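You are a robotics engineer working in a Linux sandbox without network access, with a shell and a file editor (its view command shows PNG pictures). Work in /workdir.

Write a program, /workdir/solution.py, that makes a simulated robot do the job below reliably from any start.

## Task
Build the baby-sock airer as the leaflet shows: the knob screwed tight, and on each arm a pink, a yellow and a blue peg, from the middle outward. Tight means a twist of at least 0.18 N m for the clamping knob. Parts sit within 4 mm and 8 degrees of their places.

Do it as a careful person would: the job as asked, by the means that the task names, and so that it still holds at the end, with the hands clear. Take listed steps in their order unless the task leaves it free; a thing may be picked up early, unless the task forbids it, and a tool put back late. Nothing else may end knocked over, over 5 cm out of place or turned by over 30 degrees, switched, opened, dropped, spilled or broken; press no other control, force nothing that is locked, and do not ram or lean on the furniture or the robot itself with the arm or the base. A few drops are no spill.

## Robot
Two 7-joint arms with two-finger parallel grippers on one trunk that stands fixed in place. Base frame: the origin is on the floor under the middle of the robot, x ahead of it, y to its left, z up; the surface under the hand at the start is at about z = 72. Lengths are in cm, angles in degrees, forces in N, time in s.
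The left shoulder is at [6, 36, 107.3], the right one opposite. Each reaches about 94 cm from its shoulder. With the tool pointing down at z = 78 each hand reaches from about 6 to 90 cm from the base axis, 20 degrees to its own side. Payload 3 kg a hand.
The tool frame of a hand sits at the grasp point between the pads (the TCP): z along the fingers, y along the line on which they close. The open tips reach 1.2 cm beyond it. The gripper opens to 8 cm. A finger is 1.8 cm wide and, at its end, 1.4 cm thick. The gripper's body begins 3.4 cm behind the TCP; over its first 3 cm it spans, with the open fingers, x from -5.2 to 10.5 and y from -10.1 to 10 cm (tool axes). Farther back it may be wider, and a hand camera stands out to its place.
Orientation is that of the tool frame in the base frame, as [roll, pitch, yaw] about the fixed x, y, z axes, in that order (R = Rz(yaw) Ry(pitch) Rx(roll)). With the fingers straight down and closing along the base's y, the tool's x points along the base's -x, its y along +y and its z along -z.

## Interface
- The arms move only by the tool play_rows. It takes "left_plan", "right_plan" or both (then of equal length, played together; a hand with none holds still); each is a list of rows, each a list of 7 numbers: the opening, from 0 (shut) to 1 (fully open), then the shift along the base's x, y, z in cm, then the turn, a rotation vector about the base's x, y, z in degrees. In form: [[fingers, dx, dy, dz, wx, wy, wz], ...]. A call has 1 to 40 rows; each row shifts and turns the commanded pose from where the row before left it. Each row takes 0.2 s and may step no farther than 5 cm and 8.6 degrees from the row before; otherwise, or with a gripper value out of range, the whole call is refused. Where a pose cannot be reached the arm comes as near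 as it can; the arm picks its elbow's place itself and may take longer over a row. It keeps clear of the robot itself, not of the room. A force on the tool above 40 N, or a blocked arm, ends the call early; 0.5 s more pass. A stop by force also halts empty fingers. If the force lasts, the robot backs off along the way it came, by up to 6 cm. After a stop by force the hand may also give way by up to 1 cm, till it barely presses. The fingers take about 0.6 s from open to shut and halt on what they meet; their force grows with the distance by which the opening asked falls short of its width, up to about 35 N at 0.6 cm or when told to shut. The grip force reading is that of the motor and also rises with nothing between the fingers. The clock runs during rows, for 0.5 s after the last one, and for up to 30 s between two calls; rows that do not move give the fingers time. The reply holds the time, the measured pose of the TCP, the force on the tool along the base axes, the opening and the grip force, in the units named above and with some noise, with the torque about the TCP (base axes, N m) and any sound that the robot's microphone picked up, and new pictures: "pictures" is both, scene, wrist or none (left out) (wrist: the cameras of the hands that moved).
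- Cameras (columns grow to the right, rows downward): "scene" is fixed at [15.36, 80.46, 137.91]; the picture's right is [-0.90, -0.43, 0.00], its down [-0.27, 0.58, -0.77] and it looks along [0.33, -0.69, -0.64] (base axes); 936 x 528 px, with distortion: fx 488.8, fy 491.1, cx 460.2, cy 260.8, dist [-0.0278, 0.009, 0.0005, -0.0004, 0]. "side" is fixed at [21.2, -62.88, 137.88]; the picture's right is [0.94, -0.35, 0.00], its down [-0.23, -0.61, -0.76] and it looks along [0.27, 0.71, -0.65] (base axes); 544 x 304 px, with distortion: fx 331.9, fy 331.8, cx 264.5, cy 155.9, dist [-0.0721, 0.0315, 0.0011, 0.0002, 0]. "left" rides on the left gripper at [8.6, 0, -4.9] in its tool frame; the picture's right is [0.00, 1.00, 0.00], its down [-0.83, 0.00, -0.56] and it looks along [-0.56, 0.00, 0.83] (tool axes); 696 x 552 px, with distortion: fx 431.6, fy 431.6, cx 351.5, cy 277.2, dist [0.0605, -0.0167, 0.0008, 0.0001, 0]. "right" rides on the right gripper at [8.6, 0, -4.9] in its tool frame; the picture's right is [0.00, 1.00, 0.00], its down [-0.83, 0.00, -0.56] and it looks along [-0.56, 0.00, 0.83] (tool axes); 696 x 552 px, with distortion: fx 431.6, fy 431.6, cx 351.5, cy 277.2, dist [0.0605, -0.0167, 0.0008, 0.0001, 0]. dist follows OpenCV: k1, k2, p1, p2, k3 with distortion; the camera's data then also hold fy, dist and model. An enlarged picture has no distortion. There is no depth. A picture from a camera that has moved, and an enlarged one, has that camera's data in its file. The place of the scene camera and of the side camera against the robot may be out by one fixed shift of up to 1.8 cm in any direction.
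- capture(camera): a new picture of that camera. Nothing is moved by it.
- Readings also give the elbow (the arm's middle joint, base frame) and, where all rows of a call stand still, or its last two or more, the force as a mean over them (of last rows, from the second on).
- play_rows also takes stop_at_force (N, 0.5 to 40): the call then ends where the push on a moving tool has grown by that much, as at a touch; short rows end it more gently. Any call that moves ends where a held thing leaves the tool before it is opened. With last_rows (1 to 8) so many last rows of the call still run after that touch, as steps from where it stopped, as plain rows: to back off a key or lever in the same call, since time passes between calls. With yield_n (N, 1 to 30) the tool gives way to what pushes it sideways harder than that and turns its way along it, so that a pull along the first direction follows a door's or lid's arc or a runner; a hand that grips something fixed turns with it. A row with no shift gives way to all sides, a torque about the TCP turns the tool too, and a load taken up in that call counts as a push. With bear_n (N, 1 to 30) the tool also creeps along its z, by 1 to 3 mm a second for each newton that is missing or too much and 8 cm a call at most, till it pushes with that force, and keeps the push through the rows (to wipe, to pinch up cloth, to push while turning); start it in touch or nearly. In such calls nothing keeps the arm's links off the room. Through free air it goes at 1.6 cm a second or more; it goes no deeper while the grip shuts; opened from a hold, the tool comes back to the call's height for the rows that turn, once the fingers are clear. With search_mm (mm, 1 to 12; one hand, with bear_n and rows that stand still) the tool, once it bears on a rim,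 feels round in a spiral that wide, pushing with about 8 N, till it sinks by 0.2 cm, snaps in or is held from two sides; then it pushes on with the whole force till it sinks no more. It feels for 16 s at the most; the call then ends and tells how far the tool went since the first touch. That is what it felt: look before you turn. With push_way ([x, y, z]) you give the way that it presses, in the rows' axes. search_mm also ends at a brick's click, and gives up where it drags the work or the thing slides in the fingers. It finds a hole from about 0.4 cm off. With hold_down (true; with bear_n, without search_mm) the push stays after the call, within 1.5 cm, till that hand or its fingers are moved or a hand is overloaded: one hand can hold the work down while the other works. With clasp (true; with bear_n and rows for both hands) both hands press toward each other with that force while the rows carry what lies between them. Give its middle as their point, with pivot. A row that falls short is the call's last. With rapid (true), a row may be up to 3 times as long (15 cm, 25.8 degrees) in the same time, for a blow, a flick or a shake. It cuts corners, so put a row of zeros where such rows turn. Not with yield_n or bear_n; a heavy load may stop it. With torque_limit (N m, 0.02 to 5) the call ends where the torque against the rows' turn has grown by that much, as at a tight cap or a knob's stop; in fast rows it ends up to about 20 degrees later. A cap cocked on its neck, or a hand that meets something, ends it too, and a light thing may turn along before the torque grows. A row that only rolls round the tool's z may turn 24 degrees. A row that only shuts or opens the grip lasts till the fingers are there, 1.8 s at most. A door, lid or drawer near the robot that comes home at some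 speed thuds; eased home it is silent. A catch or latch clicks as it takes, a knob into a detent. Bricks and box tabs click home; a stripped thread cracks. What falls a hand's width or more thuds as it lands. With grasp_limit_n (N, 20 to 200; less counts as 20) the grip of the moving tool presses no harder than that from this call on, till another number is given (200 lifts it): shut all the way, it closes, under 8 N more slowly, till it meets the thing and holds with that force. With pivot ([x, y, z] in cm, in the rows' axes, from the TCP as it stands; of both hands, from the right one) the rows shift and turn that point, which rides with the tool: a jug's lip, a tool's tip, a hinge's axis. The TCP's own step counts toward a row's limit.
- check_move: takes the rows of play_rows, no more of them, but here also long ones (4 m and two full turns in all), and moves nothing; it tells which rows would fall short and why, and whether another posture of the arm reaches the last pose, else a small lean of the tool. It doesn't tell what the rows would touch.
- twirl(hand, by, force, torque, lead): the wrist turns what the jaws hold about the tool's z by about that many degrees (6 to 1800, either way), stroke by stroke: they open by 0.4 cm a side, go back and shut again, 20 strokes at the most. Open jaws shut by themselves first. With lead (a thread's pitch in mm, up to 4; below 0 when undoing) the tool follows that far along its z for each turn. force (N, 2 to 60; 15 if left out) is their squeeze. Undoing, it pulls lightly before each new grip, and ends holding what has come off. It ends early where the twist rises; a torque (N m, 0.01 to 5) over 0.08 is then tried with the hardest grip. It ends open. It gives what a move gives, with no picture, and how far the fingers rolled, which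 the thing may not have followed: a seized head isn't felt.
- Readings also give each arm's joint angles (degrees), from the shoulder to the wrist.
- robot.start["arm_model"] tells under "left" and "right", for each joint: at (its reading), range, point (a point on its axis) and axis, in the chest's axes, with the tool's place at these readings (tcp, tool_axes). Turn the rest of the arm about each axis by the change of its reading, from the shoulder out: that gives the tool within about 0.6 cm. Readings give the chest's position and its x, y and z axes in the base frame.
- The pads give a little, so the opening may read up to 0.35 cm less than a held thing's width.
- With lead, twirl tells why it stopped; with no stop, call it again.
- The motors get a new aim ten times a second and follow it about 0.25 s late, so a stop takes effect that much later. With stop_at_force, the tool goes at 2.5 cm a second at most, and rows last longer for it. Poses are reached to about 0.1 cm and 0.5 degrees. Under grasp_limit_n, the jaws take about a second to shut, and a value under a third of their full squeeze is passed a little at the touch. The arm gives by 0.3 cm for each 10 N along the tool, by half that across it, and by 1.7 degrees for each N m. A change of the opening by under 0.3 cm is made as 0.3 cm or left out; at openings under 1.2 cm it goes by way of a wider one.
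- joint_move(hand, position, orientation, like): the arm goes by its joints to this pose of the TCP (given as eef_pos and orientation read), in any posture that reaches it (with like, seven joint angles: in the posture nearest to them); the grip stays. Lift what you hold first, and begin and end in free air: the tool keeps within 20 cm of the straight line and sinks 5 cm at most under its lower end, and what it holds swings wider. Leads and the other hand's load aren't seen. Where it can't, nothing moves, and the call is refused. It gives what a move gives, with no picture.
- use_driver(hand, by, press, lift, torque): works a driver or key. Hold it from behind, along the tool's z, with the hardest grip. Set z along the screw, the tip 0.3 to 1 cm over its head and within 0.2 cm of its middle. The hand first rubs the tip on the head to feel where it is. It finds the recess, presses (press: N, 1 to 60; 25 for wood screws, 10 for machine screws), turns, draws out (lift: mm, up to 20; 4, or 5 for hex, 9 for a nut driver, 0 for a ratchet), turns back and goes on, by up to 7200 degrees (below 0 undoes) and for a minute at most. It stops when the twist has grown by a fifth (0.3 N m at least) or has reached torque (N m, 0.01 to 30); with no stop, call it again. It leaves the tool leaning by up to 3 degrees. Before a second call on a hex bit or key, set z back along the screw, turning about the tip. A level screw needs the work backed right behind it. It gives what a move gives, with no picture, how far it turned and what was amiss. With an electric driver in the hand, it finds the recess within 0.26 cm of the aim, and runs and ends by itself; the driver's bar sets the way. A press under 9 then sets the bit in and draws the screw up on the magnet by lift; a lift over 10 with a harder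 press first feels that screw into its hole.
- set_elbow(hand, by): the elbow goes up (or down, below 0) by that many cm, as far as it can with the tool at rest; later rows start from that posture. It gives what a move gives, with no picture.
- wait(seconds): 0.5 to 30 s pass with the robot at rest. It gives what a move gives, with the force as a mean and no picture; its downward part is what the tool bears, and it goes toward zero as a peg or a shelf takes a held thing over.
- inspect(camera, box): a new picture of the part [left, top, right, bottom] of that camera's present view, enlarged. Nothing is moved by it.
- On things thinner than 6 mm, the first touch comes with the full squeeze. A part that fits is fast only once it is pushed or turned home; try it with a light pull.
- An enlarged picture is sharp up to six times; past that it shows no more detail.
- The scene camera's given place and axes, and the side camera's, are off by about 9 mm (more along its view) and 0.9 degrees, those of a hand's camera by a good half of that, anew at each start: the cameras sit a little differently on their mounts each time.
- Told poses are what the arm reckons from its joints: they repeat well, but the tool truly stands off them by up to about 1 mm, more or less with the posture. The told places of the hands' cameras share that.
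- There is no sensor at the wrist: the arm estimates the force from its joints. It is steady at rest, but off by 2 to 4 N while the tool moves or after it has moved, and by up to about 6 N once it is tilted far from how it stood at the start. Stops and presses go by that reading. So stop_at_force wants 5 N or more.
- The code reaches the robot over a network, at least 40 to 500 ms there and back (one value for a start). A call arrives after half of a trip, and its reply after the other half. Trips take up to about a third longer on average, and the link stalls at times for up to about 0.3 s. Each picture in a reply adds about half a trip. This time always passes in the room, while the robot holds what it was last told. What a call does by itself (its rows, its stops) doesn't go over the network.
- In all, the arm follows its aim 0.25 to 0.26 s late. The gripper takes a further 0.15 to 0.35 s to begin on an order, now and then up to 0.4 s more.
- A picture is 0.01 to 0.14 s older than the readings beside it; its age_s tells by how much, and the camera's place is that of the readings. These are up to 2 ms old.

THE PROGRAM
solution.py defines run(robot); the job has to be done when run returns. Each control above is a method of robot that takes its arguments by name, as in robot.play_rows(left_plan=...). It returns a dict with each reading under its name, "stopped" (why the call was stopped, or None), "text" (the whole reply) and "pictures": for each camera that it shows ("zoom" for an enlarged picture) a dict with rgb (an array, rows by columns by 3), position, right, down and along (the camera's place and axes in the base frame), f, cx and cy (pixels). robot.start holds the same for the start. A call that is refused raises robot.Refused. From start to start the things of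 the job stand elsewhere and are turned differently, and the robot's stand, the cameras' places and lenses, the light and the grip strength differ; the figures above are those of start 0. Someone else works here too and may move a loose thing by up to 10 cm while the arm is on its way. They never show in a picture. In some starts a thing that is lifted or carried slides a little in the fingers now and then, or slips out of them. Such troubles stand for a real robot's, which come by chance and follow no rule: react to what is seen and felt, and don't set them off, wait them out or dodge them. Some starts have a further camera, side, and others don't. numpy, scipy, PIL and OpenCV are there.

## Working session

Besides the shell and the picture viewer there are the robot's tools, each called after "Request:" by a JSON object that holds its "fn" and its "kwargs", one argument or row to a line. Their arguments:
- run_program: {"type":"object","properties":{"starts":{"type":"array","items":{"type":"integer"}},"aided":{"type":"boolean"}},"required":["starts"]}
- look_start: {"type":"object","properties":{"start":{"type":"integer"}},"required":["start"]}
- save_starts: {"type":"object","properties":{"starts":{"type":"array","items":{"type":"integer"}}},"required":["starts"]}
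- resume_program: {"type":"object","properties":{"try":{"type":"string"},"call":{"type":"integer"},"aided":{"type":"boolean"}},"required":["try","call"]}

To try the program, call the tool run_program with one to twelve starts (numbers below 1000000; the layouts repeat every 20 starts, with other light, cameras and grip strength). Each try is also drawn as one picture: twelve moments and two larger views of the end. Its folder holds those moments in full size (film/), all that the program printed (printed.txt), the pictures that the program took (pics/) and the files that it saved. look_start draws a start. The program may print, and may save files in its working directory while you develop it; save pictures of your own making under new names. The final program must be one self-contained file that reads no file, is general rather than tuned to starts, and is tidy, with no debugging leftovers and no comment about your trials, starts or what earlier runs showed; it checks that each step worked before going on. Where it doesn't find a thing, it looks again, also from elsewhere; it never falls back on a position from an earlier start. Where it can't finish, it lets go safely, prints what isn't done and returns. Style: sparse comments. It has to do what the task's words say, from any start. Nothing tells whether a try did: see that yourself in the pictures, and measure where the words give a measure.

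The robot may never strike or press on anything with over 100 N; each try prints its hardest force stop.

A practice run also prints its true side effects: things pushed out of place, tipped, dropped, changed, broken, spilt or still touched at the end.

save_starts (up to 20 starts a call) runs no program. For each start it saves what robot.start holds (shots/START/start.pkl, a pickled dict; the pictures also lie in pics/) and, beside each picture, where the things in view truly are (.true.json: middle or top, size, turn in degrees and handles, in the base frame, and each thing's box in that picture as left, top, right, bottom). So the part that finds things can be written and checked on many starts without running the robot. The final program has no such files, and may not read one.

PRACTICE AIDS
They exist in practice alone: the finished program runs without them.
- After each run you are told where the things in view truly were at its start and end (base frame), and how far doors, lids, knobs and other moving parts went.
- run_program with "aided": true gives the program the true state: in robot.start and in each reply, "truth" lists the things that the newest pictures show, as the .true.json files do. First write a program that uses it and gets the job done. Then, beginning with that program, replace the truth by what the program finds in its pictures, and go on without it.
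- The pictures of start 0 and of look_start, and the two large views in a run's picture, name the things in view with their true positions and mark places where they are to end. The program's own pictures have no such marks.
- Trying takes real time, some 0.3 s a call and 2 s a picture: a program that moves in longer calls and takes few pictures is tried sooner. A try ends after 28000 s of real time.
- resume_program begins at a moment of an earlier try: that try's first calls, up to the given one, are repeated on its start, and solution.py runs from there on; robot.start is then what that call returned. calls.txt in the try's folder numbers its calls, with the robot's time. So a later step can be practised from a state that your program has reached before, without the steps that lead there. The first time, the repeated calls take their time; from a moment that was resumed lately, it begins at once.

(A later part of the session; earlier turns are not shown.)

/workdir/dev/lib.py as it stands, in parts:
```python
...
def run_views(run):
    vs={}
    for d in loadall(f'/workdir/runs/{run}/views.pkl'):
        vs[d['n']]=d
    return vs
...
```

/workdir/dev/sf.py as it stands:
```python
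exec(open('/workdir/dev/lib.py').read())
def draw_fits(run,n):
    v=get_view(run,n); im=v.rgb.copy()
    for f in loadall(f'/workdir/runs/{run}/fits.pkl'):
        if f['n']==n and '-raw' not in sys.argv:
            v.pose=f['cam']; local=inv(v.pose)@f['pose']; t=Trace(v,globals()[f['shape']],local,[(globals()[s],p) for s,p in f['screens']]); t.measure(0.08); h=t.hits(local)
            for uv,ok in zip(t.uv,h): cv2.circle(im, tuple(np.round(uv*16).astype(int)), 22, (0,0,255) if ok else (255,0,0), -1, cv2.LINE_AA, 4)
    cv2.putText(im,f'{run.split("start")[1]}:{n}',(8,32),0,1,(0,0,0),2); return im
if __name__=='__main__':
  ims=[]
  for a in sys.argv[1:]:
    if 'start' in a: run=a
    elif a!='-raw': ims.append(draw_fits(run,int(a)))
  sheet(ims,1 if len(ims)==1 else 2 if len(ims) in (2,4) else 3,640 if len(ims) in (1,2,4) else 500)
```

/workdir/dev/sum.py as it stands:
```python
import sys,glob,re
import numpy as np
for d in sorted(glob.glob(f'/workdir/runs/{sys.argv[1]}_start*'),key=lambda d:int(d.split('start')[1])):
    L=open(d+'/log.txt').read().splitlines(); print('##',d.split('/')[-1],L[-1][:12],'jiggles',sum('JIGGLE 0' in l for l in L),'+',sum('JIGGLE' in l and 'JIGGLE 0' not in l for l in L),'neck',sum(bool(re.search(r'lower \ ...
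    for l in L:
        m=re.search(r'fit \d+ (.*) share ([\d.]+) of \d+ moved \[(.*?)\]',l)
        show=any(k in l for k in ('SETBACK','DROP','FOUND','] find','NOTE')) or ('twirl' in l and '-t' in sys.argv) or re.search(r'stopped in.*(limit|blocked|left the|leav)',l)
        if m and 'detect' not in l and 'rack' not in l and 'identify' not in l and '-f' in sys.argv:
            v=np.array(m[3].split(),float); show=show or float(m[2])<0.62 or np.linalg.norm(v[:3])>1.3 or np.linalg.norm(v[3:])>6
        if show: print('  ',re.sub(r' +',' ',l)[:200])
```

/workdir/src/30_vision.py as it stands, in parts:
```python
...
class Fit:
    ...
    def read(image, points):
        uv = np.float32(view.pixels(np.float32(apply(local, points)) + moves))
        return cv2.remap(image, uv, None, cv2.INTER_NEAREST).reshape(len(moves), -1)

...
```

Request:
{"fn": "run_program", "kwargs": {
  "starts": [21,25,26,27,30,32,35,36,37,42,44,59]
}}

```text
start 21: the program ran to its end; ended at 844 s after 344 calls; force stops 0; side effects: none; picture: runs/012_start21/film.png
truly, at the start (base frame, cm): weighted airer foot middle [49.7, 7.1, 74.3], turned 63.0 degrees; drip dish middle [52.5, 42.9, 73.4], turned -91.0 degrees; square mast middle [38.4, 31.1, 80.8], turned -91.0 degrees; square hub middle [38.7, 45.6, 73.6], turned 112.0 degrees; airer arm middle [54.6, -18.2, 74.4], turned -4.0 degrees; pink hanging peg middle [37.1, -24.1, 76.4], turned -94.0 degrees; yellow hanging peg middle [42.9, -20.5, 76.4], turned -94.0 degrees; blue hanging peg middle [37.6, -16.1, 76.4], turned -94.0 degrees; airer arm middle [54.2, -24.2, 74.4], turned -4.0 degrees; pink hanging peg middle [36.3, -36.1, 76.4], turned -94.0 degrees; yellow hanging peg middle [42.1, -32.5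, 76.4], turned -94.0 degrees; blue hanging peg middle [36.8, -28.1, 76.4], turned -94.0 degrees; airer arm middle [53.9, -30.2, 74.4], turned -4.0 degrees; pink hanging peg middle [42.6, -24.5, 76.4], turned -94.0 degrees; yellow hanging peg middle [37.3, -20.1, 76.4], turned -94.0 degrees; blue hanging peg middle [43.1, -16.5, 76.4], turned -94.0 degrees
truly, at the end (base frame, cm): weighted airer foot middle [49.7, 7.1, 74.3], turned 59.0 degrees; drip dish middle [49.7, 7.0, 74.5], turned -122.0 degrees; square mast middle [49.7, 7.1, 81.9], turned -120.0 degrees; square hub middle [49.7, 7.1, 86.8], turned 59.0 degrees; airer arm middle [45.8, 0.6, 87.4], turned -121.0 degrees; pink hanging peg middle [54.5, 4.2, 86.6], turned -31.0 degrees; yellow hanging peg middle [41.9, 11.6, 86.6], turned -30.0 degrees; blue hanging peg middle [56.3, 17.6, 86.6], turned -122.0 degrees; airer arm middle [56.2, 3.2, 87.4], turned -31.0 degrees; pink hanging peg middle [46.8, 2.3, 86.6], turned -121.0 degrees; yellow hanging peg middle [57.4, 2.5, 86.6], turned -30.0 degrees; blue hanging peg middle [43.4, -3.5, 86.6], turned -121.0 degrees; airer arm middle [53.7, 13.5, 87.4], turned 58.0 degrees; pink hanging peg middle [52.6, 11.8, 86.6], turned -122.0 degrees; yellow hanging peg middle [54.5, 14.7, 86.6], turned -122.0 degrees; blue hanging peg middle [60.3, 0.7, 86.6], turned -31.0 degrees
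real time 2786

start 25: the program ran to its end; ended at 844 s after 330 calls; force stops 0; side effects: none; picture: runs/012_start25/film.png
truly, at the start (base frame, cm): weighted airer foot middle [49.2, 8.3, 74.3], turned 83.0 degrees; drip dish middle [51.9, 46.5, 73.4], turned -93.0 degrees; square mast middle [37.3, 35.3, 80.8], turned -93.0 degrees; square hub middle [38.9, 52.7, 73.6], turned 166.0 degrees; airer arm middle [52.0, -11.0, 74.4], turned 4.0 degrees; pink hanging peg middle [35.4, -19.1, 76.4], turned -86.0 degrees; yellow hanging peg middle [40.7, -14.8, 76.4], turned -86.0 degrees; blue hanging peg middle [34.9, -11.1, 76.4], turned -86.0 degrees; airer arm middle [52.4, -17.0, 74.4], turned 4.0 degrees; pink hanging peg middle [36.2, -31.1, 76.4], turned -86.0 degrees; yellow hanging peg middle [41.5, -26.7, 76.4], turned -86.0 degrees; blue hanging peg middle [35.7, -23.1, 76.4], turned -86.0 degrees; airer arm middle [52.9, -22.9, 74.4], turned 4.0 degrees; pink hanging peg middle [41.0, -18.7, 76.4], turned -86.0 degrees; yellow hanging peg middle [35.1, -15.1, 76.4], turned -86.0 degrees; blue hanging peg middle [40.4, -10.8, 76.4], turned -86.0 degrees
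truly, at the end (base frame, cm): weighted airer foot middle [49.3, 8.2, 74.3], turned 82.0 degrees; drip dish middle [49.3, 8.2, 74.5], turned -147.0 degrees; square mast middle [49.3, 8.2, 81.9], turned -98.0 degrees; square hub middle [49.2, 8.2, 86.8], turned 81.0 degrees; airer arm middle [48.0, 0.7, 87.4], turned -99.0 degrees; pink hanging peg middle [48.4, 2.7, 86.6], turned -99.0 degrees; yellow hanging peg middle [40.3, 9.3, 86.6], turned -5.0 degrees; blue hanging peg middle [51.1, 20.5, 86.6], turned -99.0 degrees; airer arm middle [50.4, 15.7, 87.4], turned 81.0 degrees; pink hanging peg middle [54.7, 7.3, 86.6], turned -9.0 degrees; yellow hanging peg middle [58.1, 6.7, 86.6], turned -9.0 degrees; blue hanging peg middle [47.3, -4.0, 86.7], turned -98.0 degrees; airer arm middle [56.7, 7.0, 87.4], turned -9.0 degrees; pink hanging peg middle [50.1, 13.7, 86.6], turned -99.0 degrees; yellow hanging peg middle [47.8, -0.6, 86.7], turned -99.0 degrees; blue hanging peg middle [36.9, 9.6, 86.6], turned -6.0 degrees
real time 2832

start 26: the program ran to its end; ended at 751 s after 307 calls; force stops 0; side effects: none; picture: runs/012_start26/film.png
truly, at the start (base frame, cm): weighted airer foot middle [52.5, -0.6, 74.3], turned -157.0 degrees; drip dish middle [56.9, 43.7, 73.4], turned -90.0 degrees; square mast middle [43.0, 31.7, 80.8], turned -90.0 degrees; square hub middle [43.3, 42.8, 73.6], turned 81.0 degrees; airer arm middle [60.9, -17.9, 74.4], turned -4.0 degrees; pink hanging peg middle [43.2, -23.6, 76.4], turned -94.0 degrees; yellow hanging peg middle [49.1, -20.0, 76.4], turned -94.0 degrees; blue hanging peg middle [43.9, -15.6, 76.4], turned -94.0 degrees; airer arm middle [60.4, -23.9, 74.4], turned -4.0 degrees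; pink hanging peg middle [42.3, -35.5, 76.4], turned -94.0 degrees; yellow hanging peg middle [48.2, -32.0, 76.4], turned -94.0 degrees; blue hanging peg middle [42.9, -27.6, 76.4], turned -94.0 degrees; airer arm middle [60.0, -29.9, 74.4], turned -4.0 degrees; pink hanging peg middle [48.8, -24.0, 76.4], turned -94.0 degrees; yellow hanging peg middle [43.6, -19.6, 76.4], turned -94.0 degrees; blue hanging peg middle [49.5, -16.0, 76.4], turned -94.0 degrees
truly, at the end (base frame, cm): weighted airer foot middle [52.4, -0.7, 74.3], turned -159.0 degrees; drip dish middle [52.4, -0.7, 74.5], turned -162.0 degrees; square mast middle [52.4, -0.7, 81.9], turned -159.0 degrees; square hub middle [52.3, -0.7, 86.8], turned 20.0 degrees; airer arm middle [55.0, -7.8, 87.4], turned -70.0 degrees; pink hanging peg middle [50.4, 4.6, 86.6], turned -70.0 degrees; yellow hanging peg middle [49.3, 7.8, 86.6], turned -70.0 degrees; blue hanging peg middle [63.9, 3.7, 86.6], turned -159.0 degrees; airer arm middle [59.4, 2.0, 87.4], turned 21.0 degrees; pink hanging peg middle [54.2, -6.0, 86.6], turned -70.0 degrees; yellow hanging peg middle [55.4, -9.1, 86.6], turned -70.0 degrees; blue hanging peg middle [48.1, 11.0, 86.6], turned -70.0 degrees; airer arm middle [49.8, 6.4, 87.4], turned 110.0 degrees; pink hanging peg middle [57.6, 1.3, 86.6], turned -159.0 degrees; yellow hanging peg middle [60.7, 2.5, 86.6], turned -159.0 degrees; blue hanging peg middle [40.7, -5.0, 86.7], turned -159.0 degrees
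real time 2354

start 27: the program ran to its end; ended at 774 s after 300 calls; force stops 0; side effects: none; picture: runs/012_start27/film.png
truly, at the start (base frame, cm): weighted airer foot middle [47.7, 11.4, 74.3], turned 52.0 degrees; drip dish middle [52.1, 43.5, 73.4], turned -91.0 degrees; square mast middle [38.0, 31.8, 80.8], turned -91.0 degrees; square hub middle [37.3, 39.2, 73.6], turned -129.0 degrees; airer arm middle [54.8, -12.0, 74.4], turned -1.0 degrees; pink hanging peg middle [37.5, -18.8, 76.4], turned -91.0 degrees; yellow hanging peg middle [43.2, -14.8, 76.4], turned -91.0 degrees; blue hanging peg middle [37.6, -10.8, 76.4], turned -91.0 degrees; airer arm middle [54.7, -18.0, 74.4], turned -1.0 degrees; pink hanging peg middle [37.4, -30.8, 76.4], turned -91.0 degrees; yellow hanging peg middle [43.0, -26.8, 76.4], turned -91.0 degrees; blue hanging peg middle [37.5, -22.8, 76.4], turned -91.0 degrees; airer arm middle [54.6, -24.0, 74.4], turned -1.0 degrees; pink hanging peg middle [43.1, -18.8, 76.4], turned -91.0 degrees; yellow hanging peg middle [37.6, -14.8, 76.4], turned -91.0 degrees; blue hanging peg middle [43.2, -10.8, 76.4], turned -91.0 degrees
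truly, at the end (base frame, cm): weighted airer foot middle [47.8, 11.4, 74.3], turned 50.0 degrees; drip dish middle [47.8, 11.4, 74.5], turned -132.0 degrees; square mast middle [47.8, 11.4, 81.9], turned -130.0 degrees; square hub middle [47.8, 11.4, 86.8], turned -131.0 degrees; airer arm middle [42.8, 5.6, 87.4], turned -131.0 degrees; pink hanging peg middle [44.1, 7.1, 86.6], turned -131.0 degrees; yellow hanging peg middle [41.9, 4.6, 86.6], turned -131.0 degrees; blue hanging peg middle [39.7, 1.9, 86.6], turned -130.0 degrees; airer arm middle [52.7, 17.1, 87.4], turned 49.0 degrees; pink hanging peg middle [43.5, 15.0, 86.6], turned -40.0 degrees; yellow hanging peg middle [54.6, 5.5, 86.6], turned -40.0 degrees; blue hanging peg middle [38.3, 19.4, 86.7], turned -41.0 degrees; airer arm middle [53.5, 6.5, 87.4], turned -40.0 degrees; pink hanging peg middle [51.4, 15.6, 86.6], turned -130.0 degrees; yellow hanging peg middle [53.7, 18.2, 86.6], turned -131.0 degrees; blue hanging peg middle [55.9, 20.7, 86.6], turned -132.0 degrees
real time 2296

start 30: the program ran to its end; ended at 837 s after 335 calls; force stops 0; side effects: none; picture: runs/012_start30/film.png
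truly, at the start (base frame, cm): weighted airer foot middle [48.5, 2.8, 74.3], turned -43.0 degrees; drip dish middle [50.3, 35.7, 73.4], turned -86.0 degrees; square mast middle [37.3, 22.7, 80.8], turned -86.0 degrees; square hub middle [36.9, 33.1, 73.6], turned 105.0 degrees; airer arm middle [53.6, -22.5, 74.4], turned -6.0 degrees; pink hanging peg middle [35.8, -27.7, 76.4], turned -96.0 degrees; yellow hanging peg middle [41.8, -24.3, 76.4], turned -96.0 degrees; blue hanging peg middle [36.7, -19.8, 76.4], turned -96.0 degrees; airer arm middle [53.0, -28.5, 74.4], turned -6.0 degrees; pink hanging peg middle [34.6, -39.7, 76.4], turned -96.0 degrees; yellow hanging peg middle [40.6, -36.3, 76.4], turned -96.0 degrees; blue hanging peg middle [35.4, -31.7, 76.4], turned -96.0 degrees; airer arm middle [52.4, -34.5, 74.4], turned -6.0 degrees; pink hanging peg middle [41.4, -28.3, 76.4], turned -96.0 degrees; yellow hanging peg middle [36.3, -23.7, 76.4], turned -96.0 degrees; blue hanging peg middle [42.2, -20.3, 76.4], turned -96.0 degrees
truly, at the end (base frame, cm): weighted airer foot middle [48.5, 2.8, 74.3], turned -43.0 degrees; drip dish middle [48.6, 2.7, 74.5], turned -129.0 degrees; square mast middle [48.5, 2.8, 81.9], turned -133.0 degrees; square hub middle [48.5, 2.8, 86.8], turned -43.0 degrees; airer arm middle [54.0, -2.4, 87.4], turned -43.0 degrees; pink hanging peg middle [52.3, 6.9, 86.6], turned -133.0 degrees; yellow hanging peg middle [41.9, 8.9, 86.6], turned -42.0 degrees; blue hanging peg middle [56.9, 11.8, 86.6], turned -133.0 degrees; airer arm middle [43.0, 7.9, 87.4], turned 137.0 degrees; pink hanging peg middle [44.7, -1.3, 86.6], turned 47.0 degrees; yellow hanging peg middle [55.1, -3.3, 86.6], turned -43.0 degrees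; blue hanging peg middle [40.0, -6.3, 86.6], turned -133.0 degrees; airer arm middle [53.6, 8.3, 87.4], turned 47.0 degrees; pink hanging peg middle [44.5, 6.6, 86.6], turned -43.0 degrees; yellow hanging peg middle [54.6, 9.4, 86.6], turned -133.0 degrees; blue hanging peg middle [39.4, 11.2, 86.6], turned -42.0 degrees
real time 2834

start 32: the program ran to its end; ended at 495 s after 150 calls; force stops 0; side effects: none; picture: runs/012_start32/film.png
truly, at the start (base frame, cm): weighted airer foot middle [52.0, 13.2, 74.3], turned -154.0 degrees; drip dish middle [52.0, 44.4, 73.4], turned -90.0 degrees; square mast middle [38.0, 32.5, 80.8], turned -90.0 degrees; square hub middle [37.0, 48.1, 73.6], turned -125.0 degrees; airer arm middle [52.5, -10.2, 74.4], turned 8.0 degrees; pink hanging peg middle [36.5, -19.5, 76.4], turned -82.0 degrees; yellow hanging peg middle [41.5, -14.7, 76.4], turned -82.0 degrees; blue hanging peg middle [35.4, -11.5, 76.4], turned -82.0 degrees; airer arm middle [53.3, -16.2, 74.4], turned 8.0 degrees; pink hanging peg middle [38.1, -31.3, 76.4], turned -82.0 degrees; yellow hanging peg middle [43.1, -26.6, 76.4], turned -82.0 degrees; blue hanging peg middle [37.0, -23.4, 76.4], turned -82.0 degrees; airer arm middle [54.1, -22.1, 74.4], turned 8.0 degrees; pink hanging peg middle [42.0, -18.7, 76.4], turned -82.0 degrees; yellow hanging peg middle [35.9, -15.5, 76.4], turned -82.0 degrees; blue hanging peg middle [41.0, -10.8, 76.4], turned -82.0 degrees
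truly, at the end (base frame, cm): weighted airer foot middle [52.0, 13.2, 74.3], turned -154.0 degrees; drip dish middle [52.0, 13.3, 74.5], turned -109.0 degrees; square mast middle [52.0, 13.2, 81.9], turned -154.0 degrees; square hub middle [52.0, 13.3, 86.8], turned -154.0 degrees; airer arm middle [58.7, 16.6, 87.2], turned 26.0 degrees; pink hanging peg middle [36.5, -19.5, 76.4], turned -82.0 degrees; yellow hanging peg middle [41.5, -14.7, 76.4], turned -82.0 degrees; blue hanging peg middle [35.4, -11.5, 76.4], turned -82.0 degrees; airer arm middle [48.6, 20.1, 87.2], turned 116.0 degrees; pink hanging peg middle [38.1, -31.3, 76.4], turned -82.0 degrees; yellow hanging peg middle [43.1, -26.6, 76.4], turned -82.0 degrees; blue hanging peg middle [37.0, -23.4, 76.4], turned -82.0 degrees; airer arm middle [53.0, 11.2, 83.0], turned 117.0 degrees; pink hanging peg middle [42.0, -18.7, 76.4], turned -82.0 degrees; yellow hanging peg middle [35.9, -15.5, 76.4], turned -82.0 degrees; blue hanging peg middle [41.0, -10.8, 76.4], turned -82.0 degrees
Not finished: the arm cannot be found. Still to be fitted: 1 x arm, 1 x knob, 4 x pink peg, 4 x yellow peg, 4 x blue peg.
real time 1180

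start 35: the program ran to its end; ended at 871 s after 356 calls; force stops 0; side effects: none; picture: runs/012_start35/film.png
truly, at the start (base frame, cm): weighted airer foot middle [51.9, 12.5, 74.3], turned 105.0 degrees; drip dish middle [56.3, 44.9, 73.4], turned -86.0 degrees; square mast middle [43.3, 31.9, 80.8], turned -86.0 degrees; square hub middle [42.3, 44.4, 73.6], turned -86.0 degrees; airer arm middle [59.8, -13.0, 74.4], turned -6.0 degrees; pink hanging peg middle [42.0, -18.2, 76.4], turned -96.0 degrees; yellow hanging peg middle [48.0, -14.8, 76.4], turned -96.0 degrees; blue hanging peg middle [42.9, -10.2, 76.4], turned -96.0 degrees; airer arm middle [59.2, -19.0, 74.4], turned -6.0 degrees; pink hanging peg middle [40.8, -30.1, 76.4], turned -96.0 degrees; yellow hanging peg middle [46.8, -26.7, 76.4], turned -96.0 degrees; blue hanging peg middle [41.6, -22.1, 76.4], turned -96.0 degrees; airer arm middle [58.6, -24.9, 74.4], turned -6.0 degrees; pink hanging peg middle [47.6, -18.8, 76.4], turned -96.0 degrees; yellow hanging peg middle [42.5, -14.2, 76.4], turned -96.0 degrees; blue hanging peg middle [48.5, -10.8, 76.4], turned -96.0 degrees
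truly, at the end (base frame, cm): weighted airer foot middle [51.9, 12.6, 74.3], turned 102.0 degrees; drip dish middle [52.0, 12.5, 74.5], turned -119.0 degrees; square mast middle [51.9, 12.6, 81.9], turned -78.0 degrees; square hub middle [51.9, 12.6, 86.8], turned -169.0 degrees; airer arm middle [59.3, 14.0, 87.4], turned 11.0 degrees; pink hanging peg middle [57.4, 13.7, 86.6], turned 11.0 degrees; yellow hanging peg middle [53.9, 3.8, 86.7], turned -77.0 degrees; blue hanging peg middle [64.1, 14.9, 86.6], turned 11.0 degrees; airer arm middle [53.5, 5.2, 87.4], turned -77.0 degrees; pink hanging peg middle [53.1, 7.1, 86.6], turned -77.0 degrees; yellow hanging peg middle [60.7, 14.3, 86.6], turned 11.0 degrees; blue hanging peg middle [54.6, 0.5, 86.7], turned -77.0 degrees; airer arm middle [50.4, 20.0, 87.4], turned 101.0 degrees; pink hanging peg middle [50.8, 18.1, 86.6], turned -79.0 degrees; yellow hanging peg middle [50.1, 21.4, 86.6], turned -79.0 degrees; blue hanging peg middle [49.5, 24.8, 86.6], turned -79.0 degrees
real time 2925

start 36: the program ran to its end; ended at 841 s after 319 calls; force stops 0; side effects: none; picture: runs/012_start36/film.png
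truly, at the start (base frame, cm): weighted airer foot middle [49.0, 14.6, 74.3], turned 116.0 degrees; drip dish middle [52.2, 46.2, 73.4], turned -91.0 degrees; square mast middle [38.1, 34.4, 80.8], turned -91.0 degrees; square hub middle [37.9, 42.9, 73.6], turned -4.0 degrees; airer arm middle [51.9, -11.7, 74.4], turned -1.0 degrees; pink hanging peg middle [34.6, -18.4, 76.4], turned -91.0 degrees; yellow hanging peg middle [40.3, -14.5, 76.4], turned -91.0 degrees; blue hanging peg middle [34.8, -10.4, 76.4], turned -91.0 degrees; airer arm middle [51.8, -17.7, 74.4], turned -1.0 degrees; pink hanging peg middle [34.5, -30.4, 76.4], turned -91.0 degrees; yellow hanging peg middle [40.1, -26.5, 76.4], turned -91.0 degrees; blue hanging peg middle [34.6, -22.4, 76.4], turned -91.0 degrees; airer arm middle [51.7, -23.7, 74.4], turned -1.0 degrees; pink hanging peg middle [40.2, -18.5, 76.4], turned -91.0 degrees; yellow hanging peg middle [34.7, -14.4, 76.4], turned -91.0 degrees; blue hanging peg middle [40.4, -10.5, 76.4], turned -91.0 degrees
truly, at the end (base frame, cm): weighted airer foot middle [49.0, 14.6, 74.3], turned 114.0 degrees; drip dish middle [49.0, 14.7, 74.5], turned -113.0 degrees; square mast middle [49.0, 14.6, 81.9], turned -157.0 degrees; square hub middle [49.0, 14.6, 86.8], turned -68.0 degrees; airer arm middle [51.7, 7.6, 87.4], turned -69.0 degrees; pink hanging peg middle [46.8, 19.8, 86.6], turned -67.0 degrees; yellow hanging peg middle [45.5, 22.9, 86.6], turned -67.0 degrees; blue hanging peg middle [53.5, 3.1, 86.6], turned -69.0 degrees; airer arm middle [56.0, 17.5, 87.4], turned 22.0 degrees; pink hanging peg middle [54.2, 16.7, 86.6], turned 22.0 degrees; yellow hanging peg middle [40.7, 11.1, 86.6], turned 23.0 degrees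; blue hanging peg middle [60.4, 19.3, 86.6], turned 22.0 degrees; airer arm middle [46.1, 21.6, 87.4], turned 113.0 degrees; pink hanging peg middle [51.0, 9.4, 86.6], turned -69.0 degrees; yellow hanging peg middle [52.2, 6.3, 86.6], turned -69.0 degrees; blue hanging peg middle [37.5, 9.8, 86.6], turned -158.0 degrees
real time 2773

start 37: the program ran to its end; ended at 904 s after 330 calls; force stops 1, the hardest at 40 N; side effects: none; picture: runs/012_start37/film.png
truly, at the start (base frame, cm): weighted airer foot middle [48.8, 6.8, 74.3], turned 67.0 degrees; drip dish middle [53.0, 45.0, 73.4], turned -90.0 degrees; square mast middle [39.1, 33.0, 80.8], turned -90.0 degrees; square hub middle [37.7, 49.5, 73.6], turned -66.0 degrees; airer arm middle [53.4, -13.0, 74.4], turned 1.0 degrees; pink hanging peg middle [36.4, -20.4, 76.4], turned -89.0 degrees; yellow hanging peg middle [41.9, -16.3, 76.4], turned -89.0 degrees; blue hanging peg middle [36.2, -12.4, 76.4], turned -89.0 degrees; airer arm middle [53.5, -19.0, 74.4], turned 1.0 degrees; pink hanging peg middle [36.7, -32.4, 76.4], turned -89.0 degrees; yellow hanging peg middle [42.2, -28.3, 76.4], turned -89.0 degrees; blue hanging peg middle [36.5, -24.4, 76.4], turned -89.0 degrees; airer arm middle [53.7, -25.0, 74.4], turned 1.0 degrees; pink hanging peg middle [42.0, -20.3, 76.4], turned -89.0 degrees; yellow hanging peg middle [36.3, -16.4, 76.4], turned -89.0 degrees; blue hanging peg middle [41.8, -12.3, 76.4], turned -89.0 degrees
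truly, at the end (base frame, cm): weighted airer foot middle [48.7, 6.8, 74.3], turned 65.0 degrees; drip dish middle [48.8, 6.8, 74.5], turned -116.0 degrees; square mast middle [48.7, 6.8, 81.9], turned -115.0 degrees; square hub middle [48.6, 6.8, 86.8], turned -115.0 degrees; airer arm middle [45.4, 0.0, 87.4], turned -115.0 degrees; pink hanging peg middle [46.2, 1.8, 86.6], turned -115.0 degrees; yellow hanging peg middle [40.6, 10.7, 86.6], turned -26.0 degrees; blue hanging peg middle [43.4, -4.5, 86.6], turned -115.0 degrees; airer arm middle [55.4, 3.5, 87.4], turned -26.0 degrees; pink hanging peg middle [51.1, 11.8, 86.6], turned -114.0 degrees; yellow hanging peg middle [56.7, 2.9, 86.6], turned -26.0 degrees; blue hanging peg middle [54.0, 18.0, 86.7], turned -115.0 degrees; airer arm middle [51.9, 13.6, 87.4], turned 64.0 degrees; pink hanging peg middle [53.7, 4.4, 86.6], turned -26.0 degrees; yellow hanging peg middle [52.5, 14.9, 86.6], turned -116.0 degrees; blue hanging peg middle [59.8, 1.4, 86.6], turned -26.0 degrees
real time 2708

start 42: the program ran to its end; ended at 861 s after 308 calls; force stops 0; side effects: none; picture: runs/012_start42/film.png
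truly, at the start (base frame, cm): weighted airer foot middle [45.8, -2.9, 74.3], turned 129.0 degrees; drip dish middle [46.3, 36.5, 73.4], turned -84.0 degrees; square mast middle [33.7, 23.1, 80.8], turned -84.0 degrees; square hub middle [32.3, 35.5, 73.6], turned -84.0 degrees; airer arm middle [49.5, -22.9, 74.4], turned -2.0 degrees; pink hanging peg middle [32.1, -29.3, 76.4], turned -92.0 degrees; yellow hanging peg middle [37.8, -25.5, 76.4], turned -92.0 degrees; blue hanging peg middle [32.4, -21.3, 76.4], turned -92.0 degrees; airer arm middle [49.3, -28.9, 74.4], turned -2.0 degrees; pink hanging peg middle [31.6, -41.3, 76.4], turned -92.0 degrees; yellow hanging peg middle [37.4, -37.5, 76.4], turned -92.0 degrees; blue hanging peg middle [31.9, -33.3, 76.4], turned -92.0 degrees; airer arm middle [49.0, -34.9, 74.4], turned -2.0 degrees; pink hanging peg middle [37.7, -29.5, 76.4], turned -92.0 degrees; yellow hanging peg middle [32.2, -25.3, 76.4], turned -92.0 degrees; blue hanging peg middle [38.0, -21.5, 76.4], turned -92.0 degrees
truly, at the end (base frame, cm): weighted airer foot middle [45.6, -3.0, 74.3], turned 123.0 degrees; drip dish middle [45.6, -3.0, 74.5], turned -142.0 degrees; square mast middle [45.6, -2.9, 81.9], turned -58.0 degrees; square hub middle [45.6, -3.0, 86.8], turned -148.0 degrees; airer arm middle [49.4, -9.4, 87.4], turned -60.0 degrees; pink hanging peg middle [42.7, 1.8, 86.6], turned -59.0 degrees; yellow hanging peg middle [40.9, 4.8, 86.6], turned -59.0 degrees; blue hanging peg middle [35.1, -9.5, 86.6], turned -147.0 degrees; airer arm middle [51.9, 1.1, 87.4], turned 33.0 degrees; pink hanging peg middle [40.8, -5.9, 86.6], turned 32.0 degrees; yellow hanging peg middle [50.1, -10.7, 86.7], turned -59.0 degrees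; blue hanging peg middle [51.8, -13.6, 86.7], turned -59.0 degrees; airer arm middle [41.6, 3.5, 87.4], turned 121.0 degrees; pink hanging peg middle [48.4, -7.8, 86.6], turned -59.0 degrees; yellow hanging peg middle [53.1, 1.9, 86.6], turned -147.0 degrees; blue hanging peg middle [39.1, 7.6, 86.6], turned -59.0 degrees
real time 2481

start 44: the program ran to its end; ended at 276 s after 121 calls; force stops 0; side effects: none; picture: runs/012_start44/film.png
truly, at the start (base frame, cm): weighted airer foot middle [59.2, 5.7, 74.3], turned -177.0 degrees; drip dish middle [63.0, 35.0, 73.4], turned -90.0 degrees; square mast middle [49.1, 23.0, 80.8], turned -90.0 degrees; square hub middle [49.5, 30.5, 73.6], turned 53.0 degrees; airer arm middle [62.2, -22.6, 74.4], turned 1.0 degrees; pink hanging peg middle [45.1, -29.8, 76.4], turned -89.0 degrees; yellow hanging peg middle [50.6, -25.7, 76.4], turned -89.0 degrees; blue hanging peg middle [45.0, -21.8, 76.4], turned -89.0 degrees; airer arm middle [62.2, -28.6, 74.4], turned 1.0 degrees; pink hanging peg middle [45.2, -41.8, 76.4], turned -89.0 degrees; yellow hanging peg middle [50.7, -37.7, 76.4], turned -89.0 degrees; blue hanging peg middle [45.1, -33.8, 76.4], turned -89.0 degrees; airer arm middle [62.3, -34.6, 74.4], turned 1.0 degrees; pink hanging peg middle [50.7, -29.7, 76.4], turned -89.0 degrees; yellow hanging peg middle [45.0, -25.8, 76.4], turned -89.0 degrees; blue hanging peg middle [50.6, -21.7, 76.4], turned -89.0 degrees
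truly, at the end (base frame, cm): weighted airer foot middle [56.9, 3.7, 74.3], turned -161.0 degrees; drip dish middle [56.8, 3.8, 74.5], turned -115.0 degrees; square mast middle [56.9, 3.7, 81.9], turned -70.0 degrees; square hub middle [56.9, 3.7, 86.8], turned 23.0 degrees; airer arm middle [59.8, -3.2, 87.3], turned -67.0 degrees; pink hanging peg middle [45.1, -29.8, 76.4], turned -89.0 degrees; yellow hanging peg middle [50.6, -25.7, 76.4], turned -89.0 degrees; blue hanging peg middle [45.0, -21.8, 76.4], turned -89.0 degrees; airer arm middle [63.8, 6.7, 87.3], turned 23.0 degrees; pink hanging peg middle [45.2, -41.8, 76.4], turned -89.0 degrees; yellow hanging peg middle [50.7, -37.7, 76.4], turned -89.0 degrees; blue hanging peg middle [45.1, -33.8, 76.4], turned -89.0 degrees; airer arm middle [49.9, 0.8, 87.3], turned -157.0 degrees; pink hanging peg middle [50.7, -29.7, 76.4], turned -89.0 degrees; yellow hanging peg middle [45.0, -25.8, 76.4], turned -89.0 degrees; blue hanging peg middle [50.6, -21.7, 76.4], turned -89.0 degrees
Not finished: no hand can take the knob to its place. Still to be fitted: 1 x knob, 4 x pink peg, 4 x yellow peg, 4 x blue peg.
real time 750

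start 59: the program ran to its end; ended at 772 s after 310 calls; force stops 0; side effects: none; picture: runs/012_start59/film.png
truly, at the start (base frame, cm): weighted airer foot middle [41.2, -2.9, 74.3], turned 26.0 degrees; drip dish middle [46.9, 34.8, 73.4], turned -90.0 degrees; square mast middle [33.0, 22.8, 80.8], turned -90.0 degrees; square hub middle [31.6, 37.0, 73.6], turned 66.0 degrees; airer arm middle [47.7, -21.7, 74.4], turned 6.0 degrees; pink hanging peg middle [31.4, -30.5, 76.4], turned -84.0 degrees; yellow hanging peg middle [36.6, -25.9, 76.4], turned -84.0 degrees; blue hanging peg middle [30.6, -22.6, 76.4], turned -84.0 degrees; airer arm middle [48.4, -27.6, 74.4], turned 6.0 degrees; pink hanging peg middle [32.8, -42.4, 76.4], turned -84.0 degrees; yellow hanging peg middle [37.9, -37.9, 76.4], turned -84.0 degrees; blue hanging peg middle [31.9, -34.5, 76.4], turned -84.0 degrees; airer arm middle [49.0, -33.6, 74.4], turned 6.0 degrees; pink hanging peg middle [37.0, -29.9, 76.4], turned -84.0 degrees; yellow hanging peg middle [31.0, -26.5, 76.4], turned -84.0 degrees; blue hanging peg middle [36.1, -22.0, 76.4], turned -84.0 degrees
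truly, at the end (base frame, cm): weighted airer foot middle [41.2, -2.9, 74.3], turned 24.0 degrees; drip dish middle [41.1, -2.8, 74.5], turned -160.0 degrees; square mast middle [41.2, -2.9, 81.9], turned -156.0 degrees; square hub middle [41.1, -2.9, 86.8], turned 23.0 degrees; airer arm middle [44.0, -9.9, 87.4], turned -68.0 degrees; pink hanging peg middle [39.0, 2.3, 86.6], turned -68.0 degrees; yellow hanging peg middle [37.7, 5.4, 86.6], turned -68.0 degrees; blue hanging peg middle [36.4, 8.6, 86.6], turned -68.0 degrees; airer arm middle [48.1, 0.1, 87.4], turned 23.0 degrees; pink hanging peg middle [43.2, -8.0, 86.6], turned -68.0 degrees; yellow hanging peg middle [32.8, -6.2, 86.7], turned 22.0 degrees; blue hanging peg middle [52.5, 2.0, 86.6], turned 23.0 degrees; airer arm middle [34.1, -5.7, 87.4], turned -158.0 degrees; pink hanging peg middle [46.3, -0.7, 86.6], turned 23.0 degrees; yellow hanging peg middle [49.4, 0.6, 86.6], turned 23.0 degrees; blue hanging peg middle [45.8, -14.3, 86.6], turned -68.0 degrees
real time 2277
```

```bash
cd /workdir; python3 dev/sum.py 012 | grep -v "doubtful \[\]" | cut -c1-170; for k in 0 1 2 3; do cat runs/012_*/log.txt | grep -c "JIGGLE $k"; done; grep -h "set_e" runs/012_*/log.txt | sed 's/  */ /g' | cut -c1-200 | head -5
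```

```text
## 012_start21 [344 844]    jiggles 11 + 14 neck 14
   [38 72] SETBACK the hub is not where it was
   [38 72] find hub [38.63 45.45 73.58]
   [44 82] FOUND hub [42.9 42.11 73.57] tilt 1 yaw 20
   [128 382] NOTE airer 0.83 [ 0.06 -0.04 -0.04 -0.03 0.11 -5.35]
## 012_start25 [330 844]    jiggles 11 + 8 neck 9
   [128 395] NOTE airer 0.75 [ 0. 0.05 -0.11 0.05 -0.19 -1.26]
## 012_start26 [307 751]    jiggles 9 + 3 neck 6
   [125 388] NOTE airer 0.76 [-0.28 -0.11 -0.08 -0.17 -0.05 -3.37]
## 012_start27 [300 774]    jiggles 7 + 3 neck 2
   [118 398] NOTE airer 0.82 [ 0.1 -0.08 -0.14 0. 0.13 -1.79]
## 012_start30 [335 837]    jiggles 10 + 10 neck 14
   [42 89] . play_ l 3 [36.92 32.99 77.05] F [-0.8 0.2 -0.3] w 4.83 q [ 40 14 -27 161 36 21 -8] stopped in row 3 (left hand): the held thing left the tool; the commanded 
   [42 89] DROP hub [36.9 32.98 75.96]
   [42 89] SETBACK the hub left the fingers
   [42 89] find hub [36.9 32.98 75.96]
   [48 103] FOUND hub [37.12 32.92 73.56] tilt 0 yaw 15
   [132 405] NOTE airer 0.78 [ 0.01 -0.06 -0.07 0.06 -0.19 -2.89]
## 012_start32 [150 495]    jiggles 0 + 0 neck 1
   [102 195] SETBACK the arm is not in its place
   [102 195] find arm [55.17 6.77 87.7 ]
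   [148 489] NOTE Not finished: the arm cannot be found
## 012_start35 [356 871]    jiggles 12 + 11 neck 16
   [126 382] NOTE airer 0.92 [-0.02 0.01 -0.07 -0.06 -0.01 -4.42]
## 012_start36 [319 841]    jiggles 10 + 6 neck 6
   [121 389] NOTE airer 0.85 [-0.1 -0.1 -0.1 -0.06 0.01 -2. ]
## 012_start37 [330 904]    jiggles 6 + 5 neck 7
   [65 150] SETBACK the arm is not where it was
   [65 150] find arm [ 53.71 -19.02 74.36]
   [72 198] FOUND arm [ 52.83 -13.05 74.36] tilt 2 yaw -21
   [139 476] NOTE airer 0.79 [-0.03 -0.07 -0.1 -0.05 -0.01 -3.09]
   [248 724] . play_ r 10 [ 36.95 -28.29 80.11] F [ 1.2 -2.6 -2.2] w 3.56 q [-54 13 61 162 -62 26 -25] stopped in row 10 (right hand): the force on the tool passed its li
## 012_start42 [308 861]    jiggles 8 + 2 neck 3
   [121 419] NOTE airer 0.72 [-0.06 0.01 -0.03 -0.12 0.02 -6.08]
## 012_start44 [121 276]    jiggles 0 + 0 neck 0
   [111 224] . play_ l 4 [59.33 6.05 99.14] F [0.5 1.2 0. ] w 0.0 q [ 11 17 14 110 22 57 75] stopped in row 3 (left hand): the held thing left the tool; the commanded p {
   [111 224] DROP knob [59.22 5.84 98.4 ]
   [111 224] SETBACK the knob left the fingers
   [111 224] find knob [59.22 5.84 98.4 ]
   [119 241] FOUND knob [63.58 10.46 75.69] tilt 168 yaw -177
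   [119 241] NOTE Not finished: no hand can take the knob to its place
## 012_start59 [310 772]    jiggles 9 + 1 neck 7
   [120 375] NOTE airer 0.84 [ 0.07 -0.11 -0.01 0.03 -0.17 -4.39]
93
36
16
11
[122 379] . set_e l 0 [52.27 -0.68 97.01] F [1.9 0. 0.3] w 4.25 q [ 10 15 30 117 -10 50 -147] {'left hand out of reach, approached as far as the arm can': 'row 1'}
[130 403] . set_e l 0 [48.37 2.89 96.88] F [-2. 1. 0.4] w 4.25 q [ -11 9 50 128 -9 47 -173] {'left hand out of reach, approached as far as the arm can': 'row 1'}
[137 474] . set_e l 0 [48.65 6.83 96.88] F [-0.5 1.6 0.5] w 4.36 q [ -22 4 56 132 -5 46 -166] {'left hand out of reach, approached as far as the arm can': 'row 1'}
[119 417] . set_e l 0 [45.51 -2.95 97. ] F [ 1.5 0.3 -0.7] w 4.24 q [ 0 12 46 124 -12 48 -136] {'left hand out of reach, approached as far as the arm can': 'row 1'}
[118 373] . set_e l 0 [41.14 -2.84 96.92] F [ 1.6 -0.2 -1. ] w 4.22 q [ 0 6 48 130 -5 46 -146] {'left hand out of reach, approached as far as the arm can': 'row 1'}
```

```bash
cd /workdir; S='s/  */ /g; s/\[ /[/g; s/stopped in row/stop/'; grep -B22 -A12 "SETBACK the arm is not in" runs/012_start32/log.txt | sed "$S" | cut -c1-150; echo; grep -B8 -A1 "DROP knob" runs/012_start44/log.txt | sed "$S" | cut -c1-170; tail -22 runs/012_start44/log.txt | grep -v "suspect\|identify" | sed "$S" | cut -c1-200; echo; grep -B7 -A4 "passed its li" runs/012_start37/log.txt | sed "$S" | cut -c1-250
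```

```text
[88 172] choose arm right 2.26 lean 0 0 yaw 0 site [5.35 -0. 1.05] spare 1.3 short 0
[89 176] . play_ r 11 [53.94 -22.02 79.97] F [0.4 -0.4 0.7] w 4.05 q [4 23 10 136 -12 22 -163] 
[90 176] fit 90 arm share 0.99 of 328 moved [0.09 -0.02 -0.01 0.07 -0.1 0.03] at [54.25 -21.98 74.44]
[91 178] . play_ r 10 [54.07 -22. 75.98] F [-0.2 0.3 1.9] w 4.05 q [6 29 8 134 -14 18 -161] 
[91 178] grasp miss [-0.07 -0.02 0.01 0.4 -0.22 0. ]
[92 180] . play_ r 1 [54.02 -22.01 75.96] F [0.2 0.7 2. ] w 2.73 q [6 29 8 134 -14 17 -161] 
[93 181] . play_ r 3 [54.01 -22.05 78.3 ] F [2.2 -0.4 -1. ] w 2.73 q [4 25 10 136 -13 20 -162] 
[94 185] . play_ r 14 [58.35 11.84 92.65] F [-0.2 -0.7 -0.2] w 2.73 q [33 39 13 83 -8 62 -70] 
[95 185] fit 95 arm share 0.96 of 199 moved [-0.04 0.01 -0.35 -0.8 -0.07 0.2 ] at [58.35 11.68 90.78]
[95 185] fit 95 hub share 0.96 of 89 moved [-0.39 -0.02 -0.09 0.07 -2.36 0.14] at [51.83 13.56 86.83]
[96 187] . play_ r 3 [55.04 6.95 92.16] F [-0.1 0.5 0.2] w 2.73 q [30 28 12 102 -9 51 -68] 
[96 187] line up [0.13 -0.02 2.56]
[97 188] . play_ r 1 [55.12 7.09 91.98] F [0.5 0.4 0.2] w 2.73 q [30 28 13 102 -9 50 -69] 
[97 188] line up [0.01 0.05 2.41]
[98 190] . play_ r 11 [55.04 6.99 90.69] F [-0.5 0. -0.7] w 2.73 q [30 29 13 103 -9 49 -68] stop 8 (right hand): the force on the tool changed by as m
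[98 190] lower [0.02 0. 1.13] [-0.5 0. -0.7]
[99 192] . play_ r 5 [55.11 7. 89.78] F [0.5 -1.8 5.5] w 2.73 q [30 30 13 103 -10 48 -69] 
[99 192] lower [-0. 0.01 0.23] [0.5 -1.8 5.5]
[100 193] . play_ r 1 [55.1 7. 89.77] F [0. -0.3 0.3] w 3.74 q [30 30 13 103 -10 48 -69] 
[101 195] . play_ r 4 [55.06 6.97 93.46] F [0.3 -0.8 -1.8] w 3.74 q [30 27 13 102 -9 52 -69] 
[102 195] fit 102 arm share 0.24 of 327 moved [0.08 -0.08 0.1 -1.09 -1.89 0.62] at [55.25 6.68 87.8 ]
[102 195] seated [0.1 -0.03 -0.08 1.24 -1.81 0.57] 0.24
[102 195] SETBACK the arm is not in its place
[102 195] find arm [55.17 6.77 87.7 ]
[103 197] . play_ r 4 [54.78 7.48 105.02] F [0.4 0.6 0.9] w 8.0 q [38 23 11 90 -24 75 -64] 
[105 231] . play_ r 15 [39.88 -50.02 107.98] F [0. 0.6 0. ] w 8.0 q [-3 -34 -18 149 -11 65 -13] 
[106 234] . play_ l 10 [55.92 22.32 104.95] F [1.2 2.3 0.5] w 7.98 q [46 9 -31 109 0 82 -15] 
[107 234] suspect 0.83 [78.46 13.11 73.65] 90 -13
[107 234] suspect 0.78 [77.49 11.73 75.35] 90 -13
[108 267] . play_ l 7 [74.62 13.14 91.6 ] F [1.4 1.8 0.2] w 7.98 q [40 44 -28 82 23 60 7] 
[110 270] . play_ l 12 [78.49 22.79 102.07] F [0.6 1.7 -0.2] w 7.98 q [21 39 -16 70 10 72 -84] 
[112 273] . play_ r 3 [39.86 -59.99 108.07] F [0.8 1.9 -0.9] w 8.0 q [-6 -26 -27 141 -13 64 -25] 
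[113 276] . play_ l 11 [50.51 -11.86 104.47] F [0. 2.6 2. ] w 7.98 q [59 18 -6 101 -32 62 -81] 
[114 276] suspect 1.14 [21.84 -9.85 73.65] 90 -7
[114 276] suspect 0.99 [25.24 -10.25 73.65] 90 180

[106 217] . play_ l 9 [66.43 18.93 74.6 ] F [0.1 0.2 1.5] w 4.34 q [3 47 10 100 21 42 57] 
[106 217] grasp miss [-0.01 -0.03 0.06 -0.01 -0.3 -0.18]
[107 219] . play_ l 1 [66.43 18.93 74.63] F [0.3 -0.3 1.6] w 2.76 q [2 47 10 100 21 42 57] 
[108 220] . play_ l 3 [66.39 18.91 76.92] F [-0.2 -0.1 -3.1] w 2.76 q [2 44 10 102 22 44 57] 
[109 223] . play_ l 9 [60.69 8.84 95.2 ] F [-0.1 1.4 -3.8] w 2.91 q [9 20 13 111 22 54 71] 
[110 223] fit 110 knob share 0.40 of 133 moved [-0.04 -0.23 0.89 -16.58 7.99 0.14] at [60.6 8.42 95.34]
[110 223] fit 110 mast share 0.19 of 85 moved [1.03 0.1 0.19 -0. 0.12 -3.05] at [60.27 5.91 82.24]
[111 224] . play_ l 4 [59.33 6.05 99.14] F [0.5 1.2 0. ] w 0.0 q [11 17 14 110 22 57 75] stop 3 (left hand): the held thing left the tool; the commanded p {'heard': 'thud
[111 224] DROP knob [59.22 5.84 98.4 ]
[111 224] SETBACK the knob left the fingers
[111 224] . play_ l 4 [59.33 6.05 99.14] F [0.5 1.2 0. ] w 0.0 q [11 17 14 110 22 57 75] stop 3 (left hand): the held thing left the tool; the commanded p {'heard': 'thud'}
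[111 224] DROP knob [59.22 5.84 98.4 ]
[111 224] SETBACK the knob left the fingers
[111 224] find knob [59.22 5.84 98.4 ]
[112 226] . play_ l 3 [59.66 6.56 105.04] F [-0.4 -0.2 -0.6] w 8.0 q [11 14 14 105 18 65 76] 
[114 231] . play_ l 6 [59.18 27.32 104.54] F [-0.4 0.7 0.5] w 8.0 q [-2 0 3 124 34 60 72] 
[116 237] . play_ l 20 [61.73 13.84 103.08] F [0.7 0.8 -1.6] w 8.0 q [7 16 18 103 -11 70 -30] 
[118 241] . play_ l 13 [72.17 14.86 101.88] F [0.2 -0.3 0.8] w 8.0 q [-4 32 28 86 -16 67 -123] 
[119 241] cand 0.82 313 [63.58 10.46 75.69] 168 0.99
[119 241] cand 0.62 346 [63.72 10.33 76.34] 145 1.0
[119 241] cand 0.78 667 [63.56 10.78 77.47] 9 1.0
[119 241] FOUND knob [63.58 10.46 75.69] tilt 168 yaw -177
[119 241] NOTE Not finished: no hand can take the knob to its place
[120 276] . play_ l 19 [39.82 49.96 107.94] F [0.2 -0.8 -1.6] w 8.0 q [-35 -34 11 149 7 64 -28] 
[121 276] . play_ r 1 [39.96 -49.85 108. ] F [-0.3 0.4 0. ] w 3.75 q [-11 -33 -10 149 -6 64 -17] 

[245 716] fit 245 arm share 0.99 of 156 moved [0.07 -0.07 -0.02 0.04 0.02 -0.79] at [52. 13.53 87.4 ]
[245 716] fit 245 yellow peg share 1.00 of 54 moved [-0.02 -0. -0.01 -0.74 0.19 0.04] at [52.6 14.84 86.63]
[245 716] seated [0.01 0.03 -0.01 -0.14 0.75 0.04] 1.0
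[245 716] ===== yellow peg
[245 716] choose yellow peg right 1.77 lean 12 12 yaw -180 site [0.17 0. 1.5 ] spare 1.3 short 0
[246 720] . play_ r 15 [36.72 -28.33 84.11] F [0.1 -2.6 -1.8] w 3.56 q [-38 -10 58 169 -8 21 -64] 
[247 720] fit 247 yellow peg share 1.00 of 42 moved [0.19 0.03 0.01 -0. 0. 0. ] at [36.97 -28.47 76.44]
[248 724] . play_ r 10 [36.95 -28.29 80.11] F [1.2 -2.6 -2.2] w 3.56 q [-54 13 61 162 -62 26 -25] stop 10 (right hand): the force on the tool passed its limit at 4 
[248 724] grasp miss [0.01 -0.01 0.08 0.1 0. -0.35]
[249 726] . play_ r 1 [36.93 -28.3 80.09] F [-0.3 -4.8 -1.9] w 2.05 q [-54 13 61 162 -62 26 -25] 
[250 728] . play_ r 7 [36.92 -28.27 87.61] F [0. -2. -3.1] w 2.05 q [-25 -20 50 169 7 29 -76] 
[251 731] . play_ r 10 [45.11 -1.33 96.85] F [-2. -3.1 -1.7] w 2.05 q [-20 20 66 121 -25 65 -6] 
```

```bash
cd /workdir; python3 - <<'E'
exec(open('/workdir/dev/lib.py').read())
print([n for n in run_views('012_start32') if 85<n<112],[n for n in run_views('012_start44') if n>100])
E
```

```text
[88, 90, 95, 102, 104, 107, 109, 111] [102, 105, 110, 113, 115, 117, 119]
```

```bash
cd /workdir; python3 dev/sf.py 012_start32 95 102 104 012_start44 110 117 119; grep "^\[248 " runs/012_start37/log.txt | sed 's/.*stopped in/stopped in/' | cut -c1-400; grep -B12 "choose arm" runs/012_start32/log.txt | grep "seated\|lower\|hub share" | sed 's/  */ /g' | cut -c1-120; grep "share" runs/012_start44/log.txt | grep -v "detect\|identify" | tail -8 | sed 's/  */ /g'
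```

```text
stopped in row 10 (right hand): the force on the tool passed its limit at 4 
[248 724]   grasp miss [ 0.01 -0.01  0.08  0.1   0.   -0.35]
[43 92] fit 43 hub share 0.97 of 266 moved [-0.08 -0.05 0.03 0.02 -0.13 0.11] at [51.99 13.34 94.49]
[45 98] lower [ 0.04 -0.08 -0.04] [1.1 1.5 3.4]
[48 101] fit 48 hub share 1.00 of 281 moved [-0.03 -0. -0.07 0.34 -0.29 -0.09] at [52.02 13.39 86.8 ]
[48 101] seated [-0.02 0.02 -0.07 0.17 -0.41 -0.09] 1.0
[56 114] fit 56 hub share 0.98 of 133 moved [-0.02 -0.02 0.01 -0.07 0.16 -0. ] at [51.99 13.37 86.81]
[58 119] lower [-0.02 -0.06 -0.02] [0.6 1.9 0.8]
[61 121] seated [0.23 0.03 0.02 0.02 4.02 0.01] 0.93
[68 136] fit 68 hub share 0.98 of 98 moved [ 0.17 0.03 -0.02 -1.01 1.64 0.23] at [52.16 13.41 86.79]
[70 140] lower [-0.03 0.03 0.03] [ 0.5 -0.2 3. ]
[73 143] seated [ 0.15 -0.07 0.06 0.85 3.52 -0.19] 0.92
[84 168] lower [-0.09 0. 1.72] [-1. -0.9 -1.1]
[85 169] lower [ 0.05 0.08 -0.11] [ 0.3 -0.2 1.5]
[88 172] seated [ 0.3 -0.13 -0.07 1.02 4.21 0.02] 0.92
[87 183] fit 87 arm share 0.96 of 332 moved [ 0.11 0.14 -0.36 0.32 3.3 1.27] at [66.86 6.68 87.32]
[89 186] fit 89 arm share 0.97 of 332 moved [ 0.1 -0.06 0. 0.03 -0.07 0.01] at [ 62.29 -22.45 74.45]
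[94 196] fit 94 arm share 0.92 of 220 moved [-0.01 0.08 0.05 0.1 0.2 -0.04] at [54.93 1.73 91.25]
[94 196] fit 94 hub share 0.98 of 98 moved [ 0.14 0.03 -0.09 0.59 1.12 0.47] at [59.32 6.19 86.8 ]
[102 206] fit 102 arm share 0.96 of 331 moved [-0.06 -0.3 -0.23 2.95 0.68 0.01] at [59.68 -1.68 87.32]
[105 214] fit 105 knob share 0.77 of 202 moved [-0.03 -0.09 0.32 -0.42 -0.83 0.05] at [66.32 18.72 73.89]
[110 223] fit 110 knob share 0.40 of 133 moved [ -0.04 -0.23 0.89 -16.58 7.99 0.14] at [60.6 8.42 95.34]
[110 223] fit 110 mast share 0.19 of 85 moved [ 1.03 0.1 0.19 -0. 0.12 -3.05] at [60.27 5.91 82.24]
```

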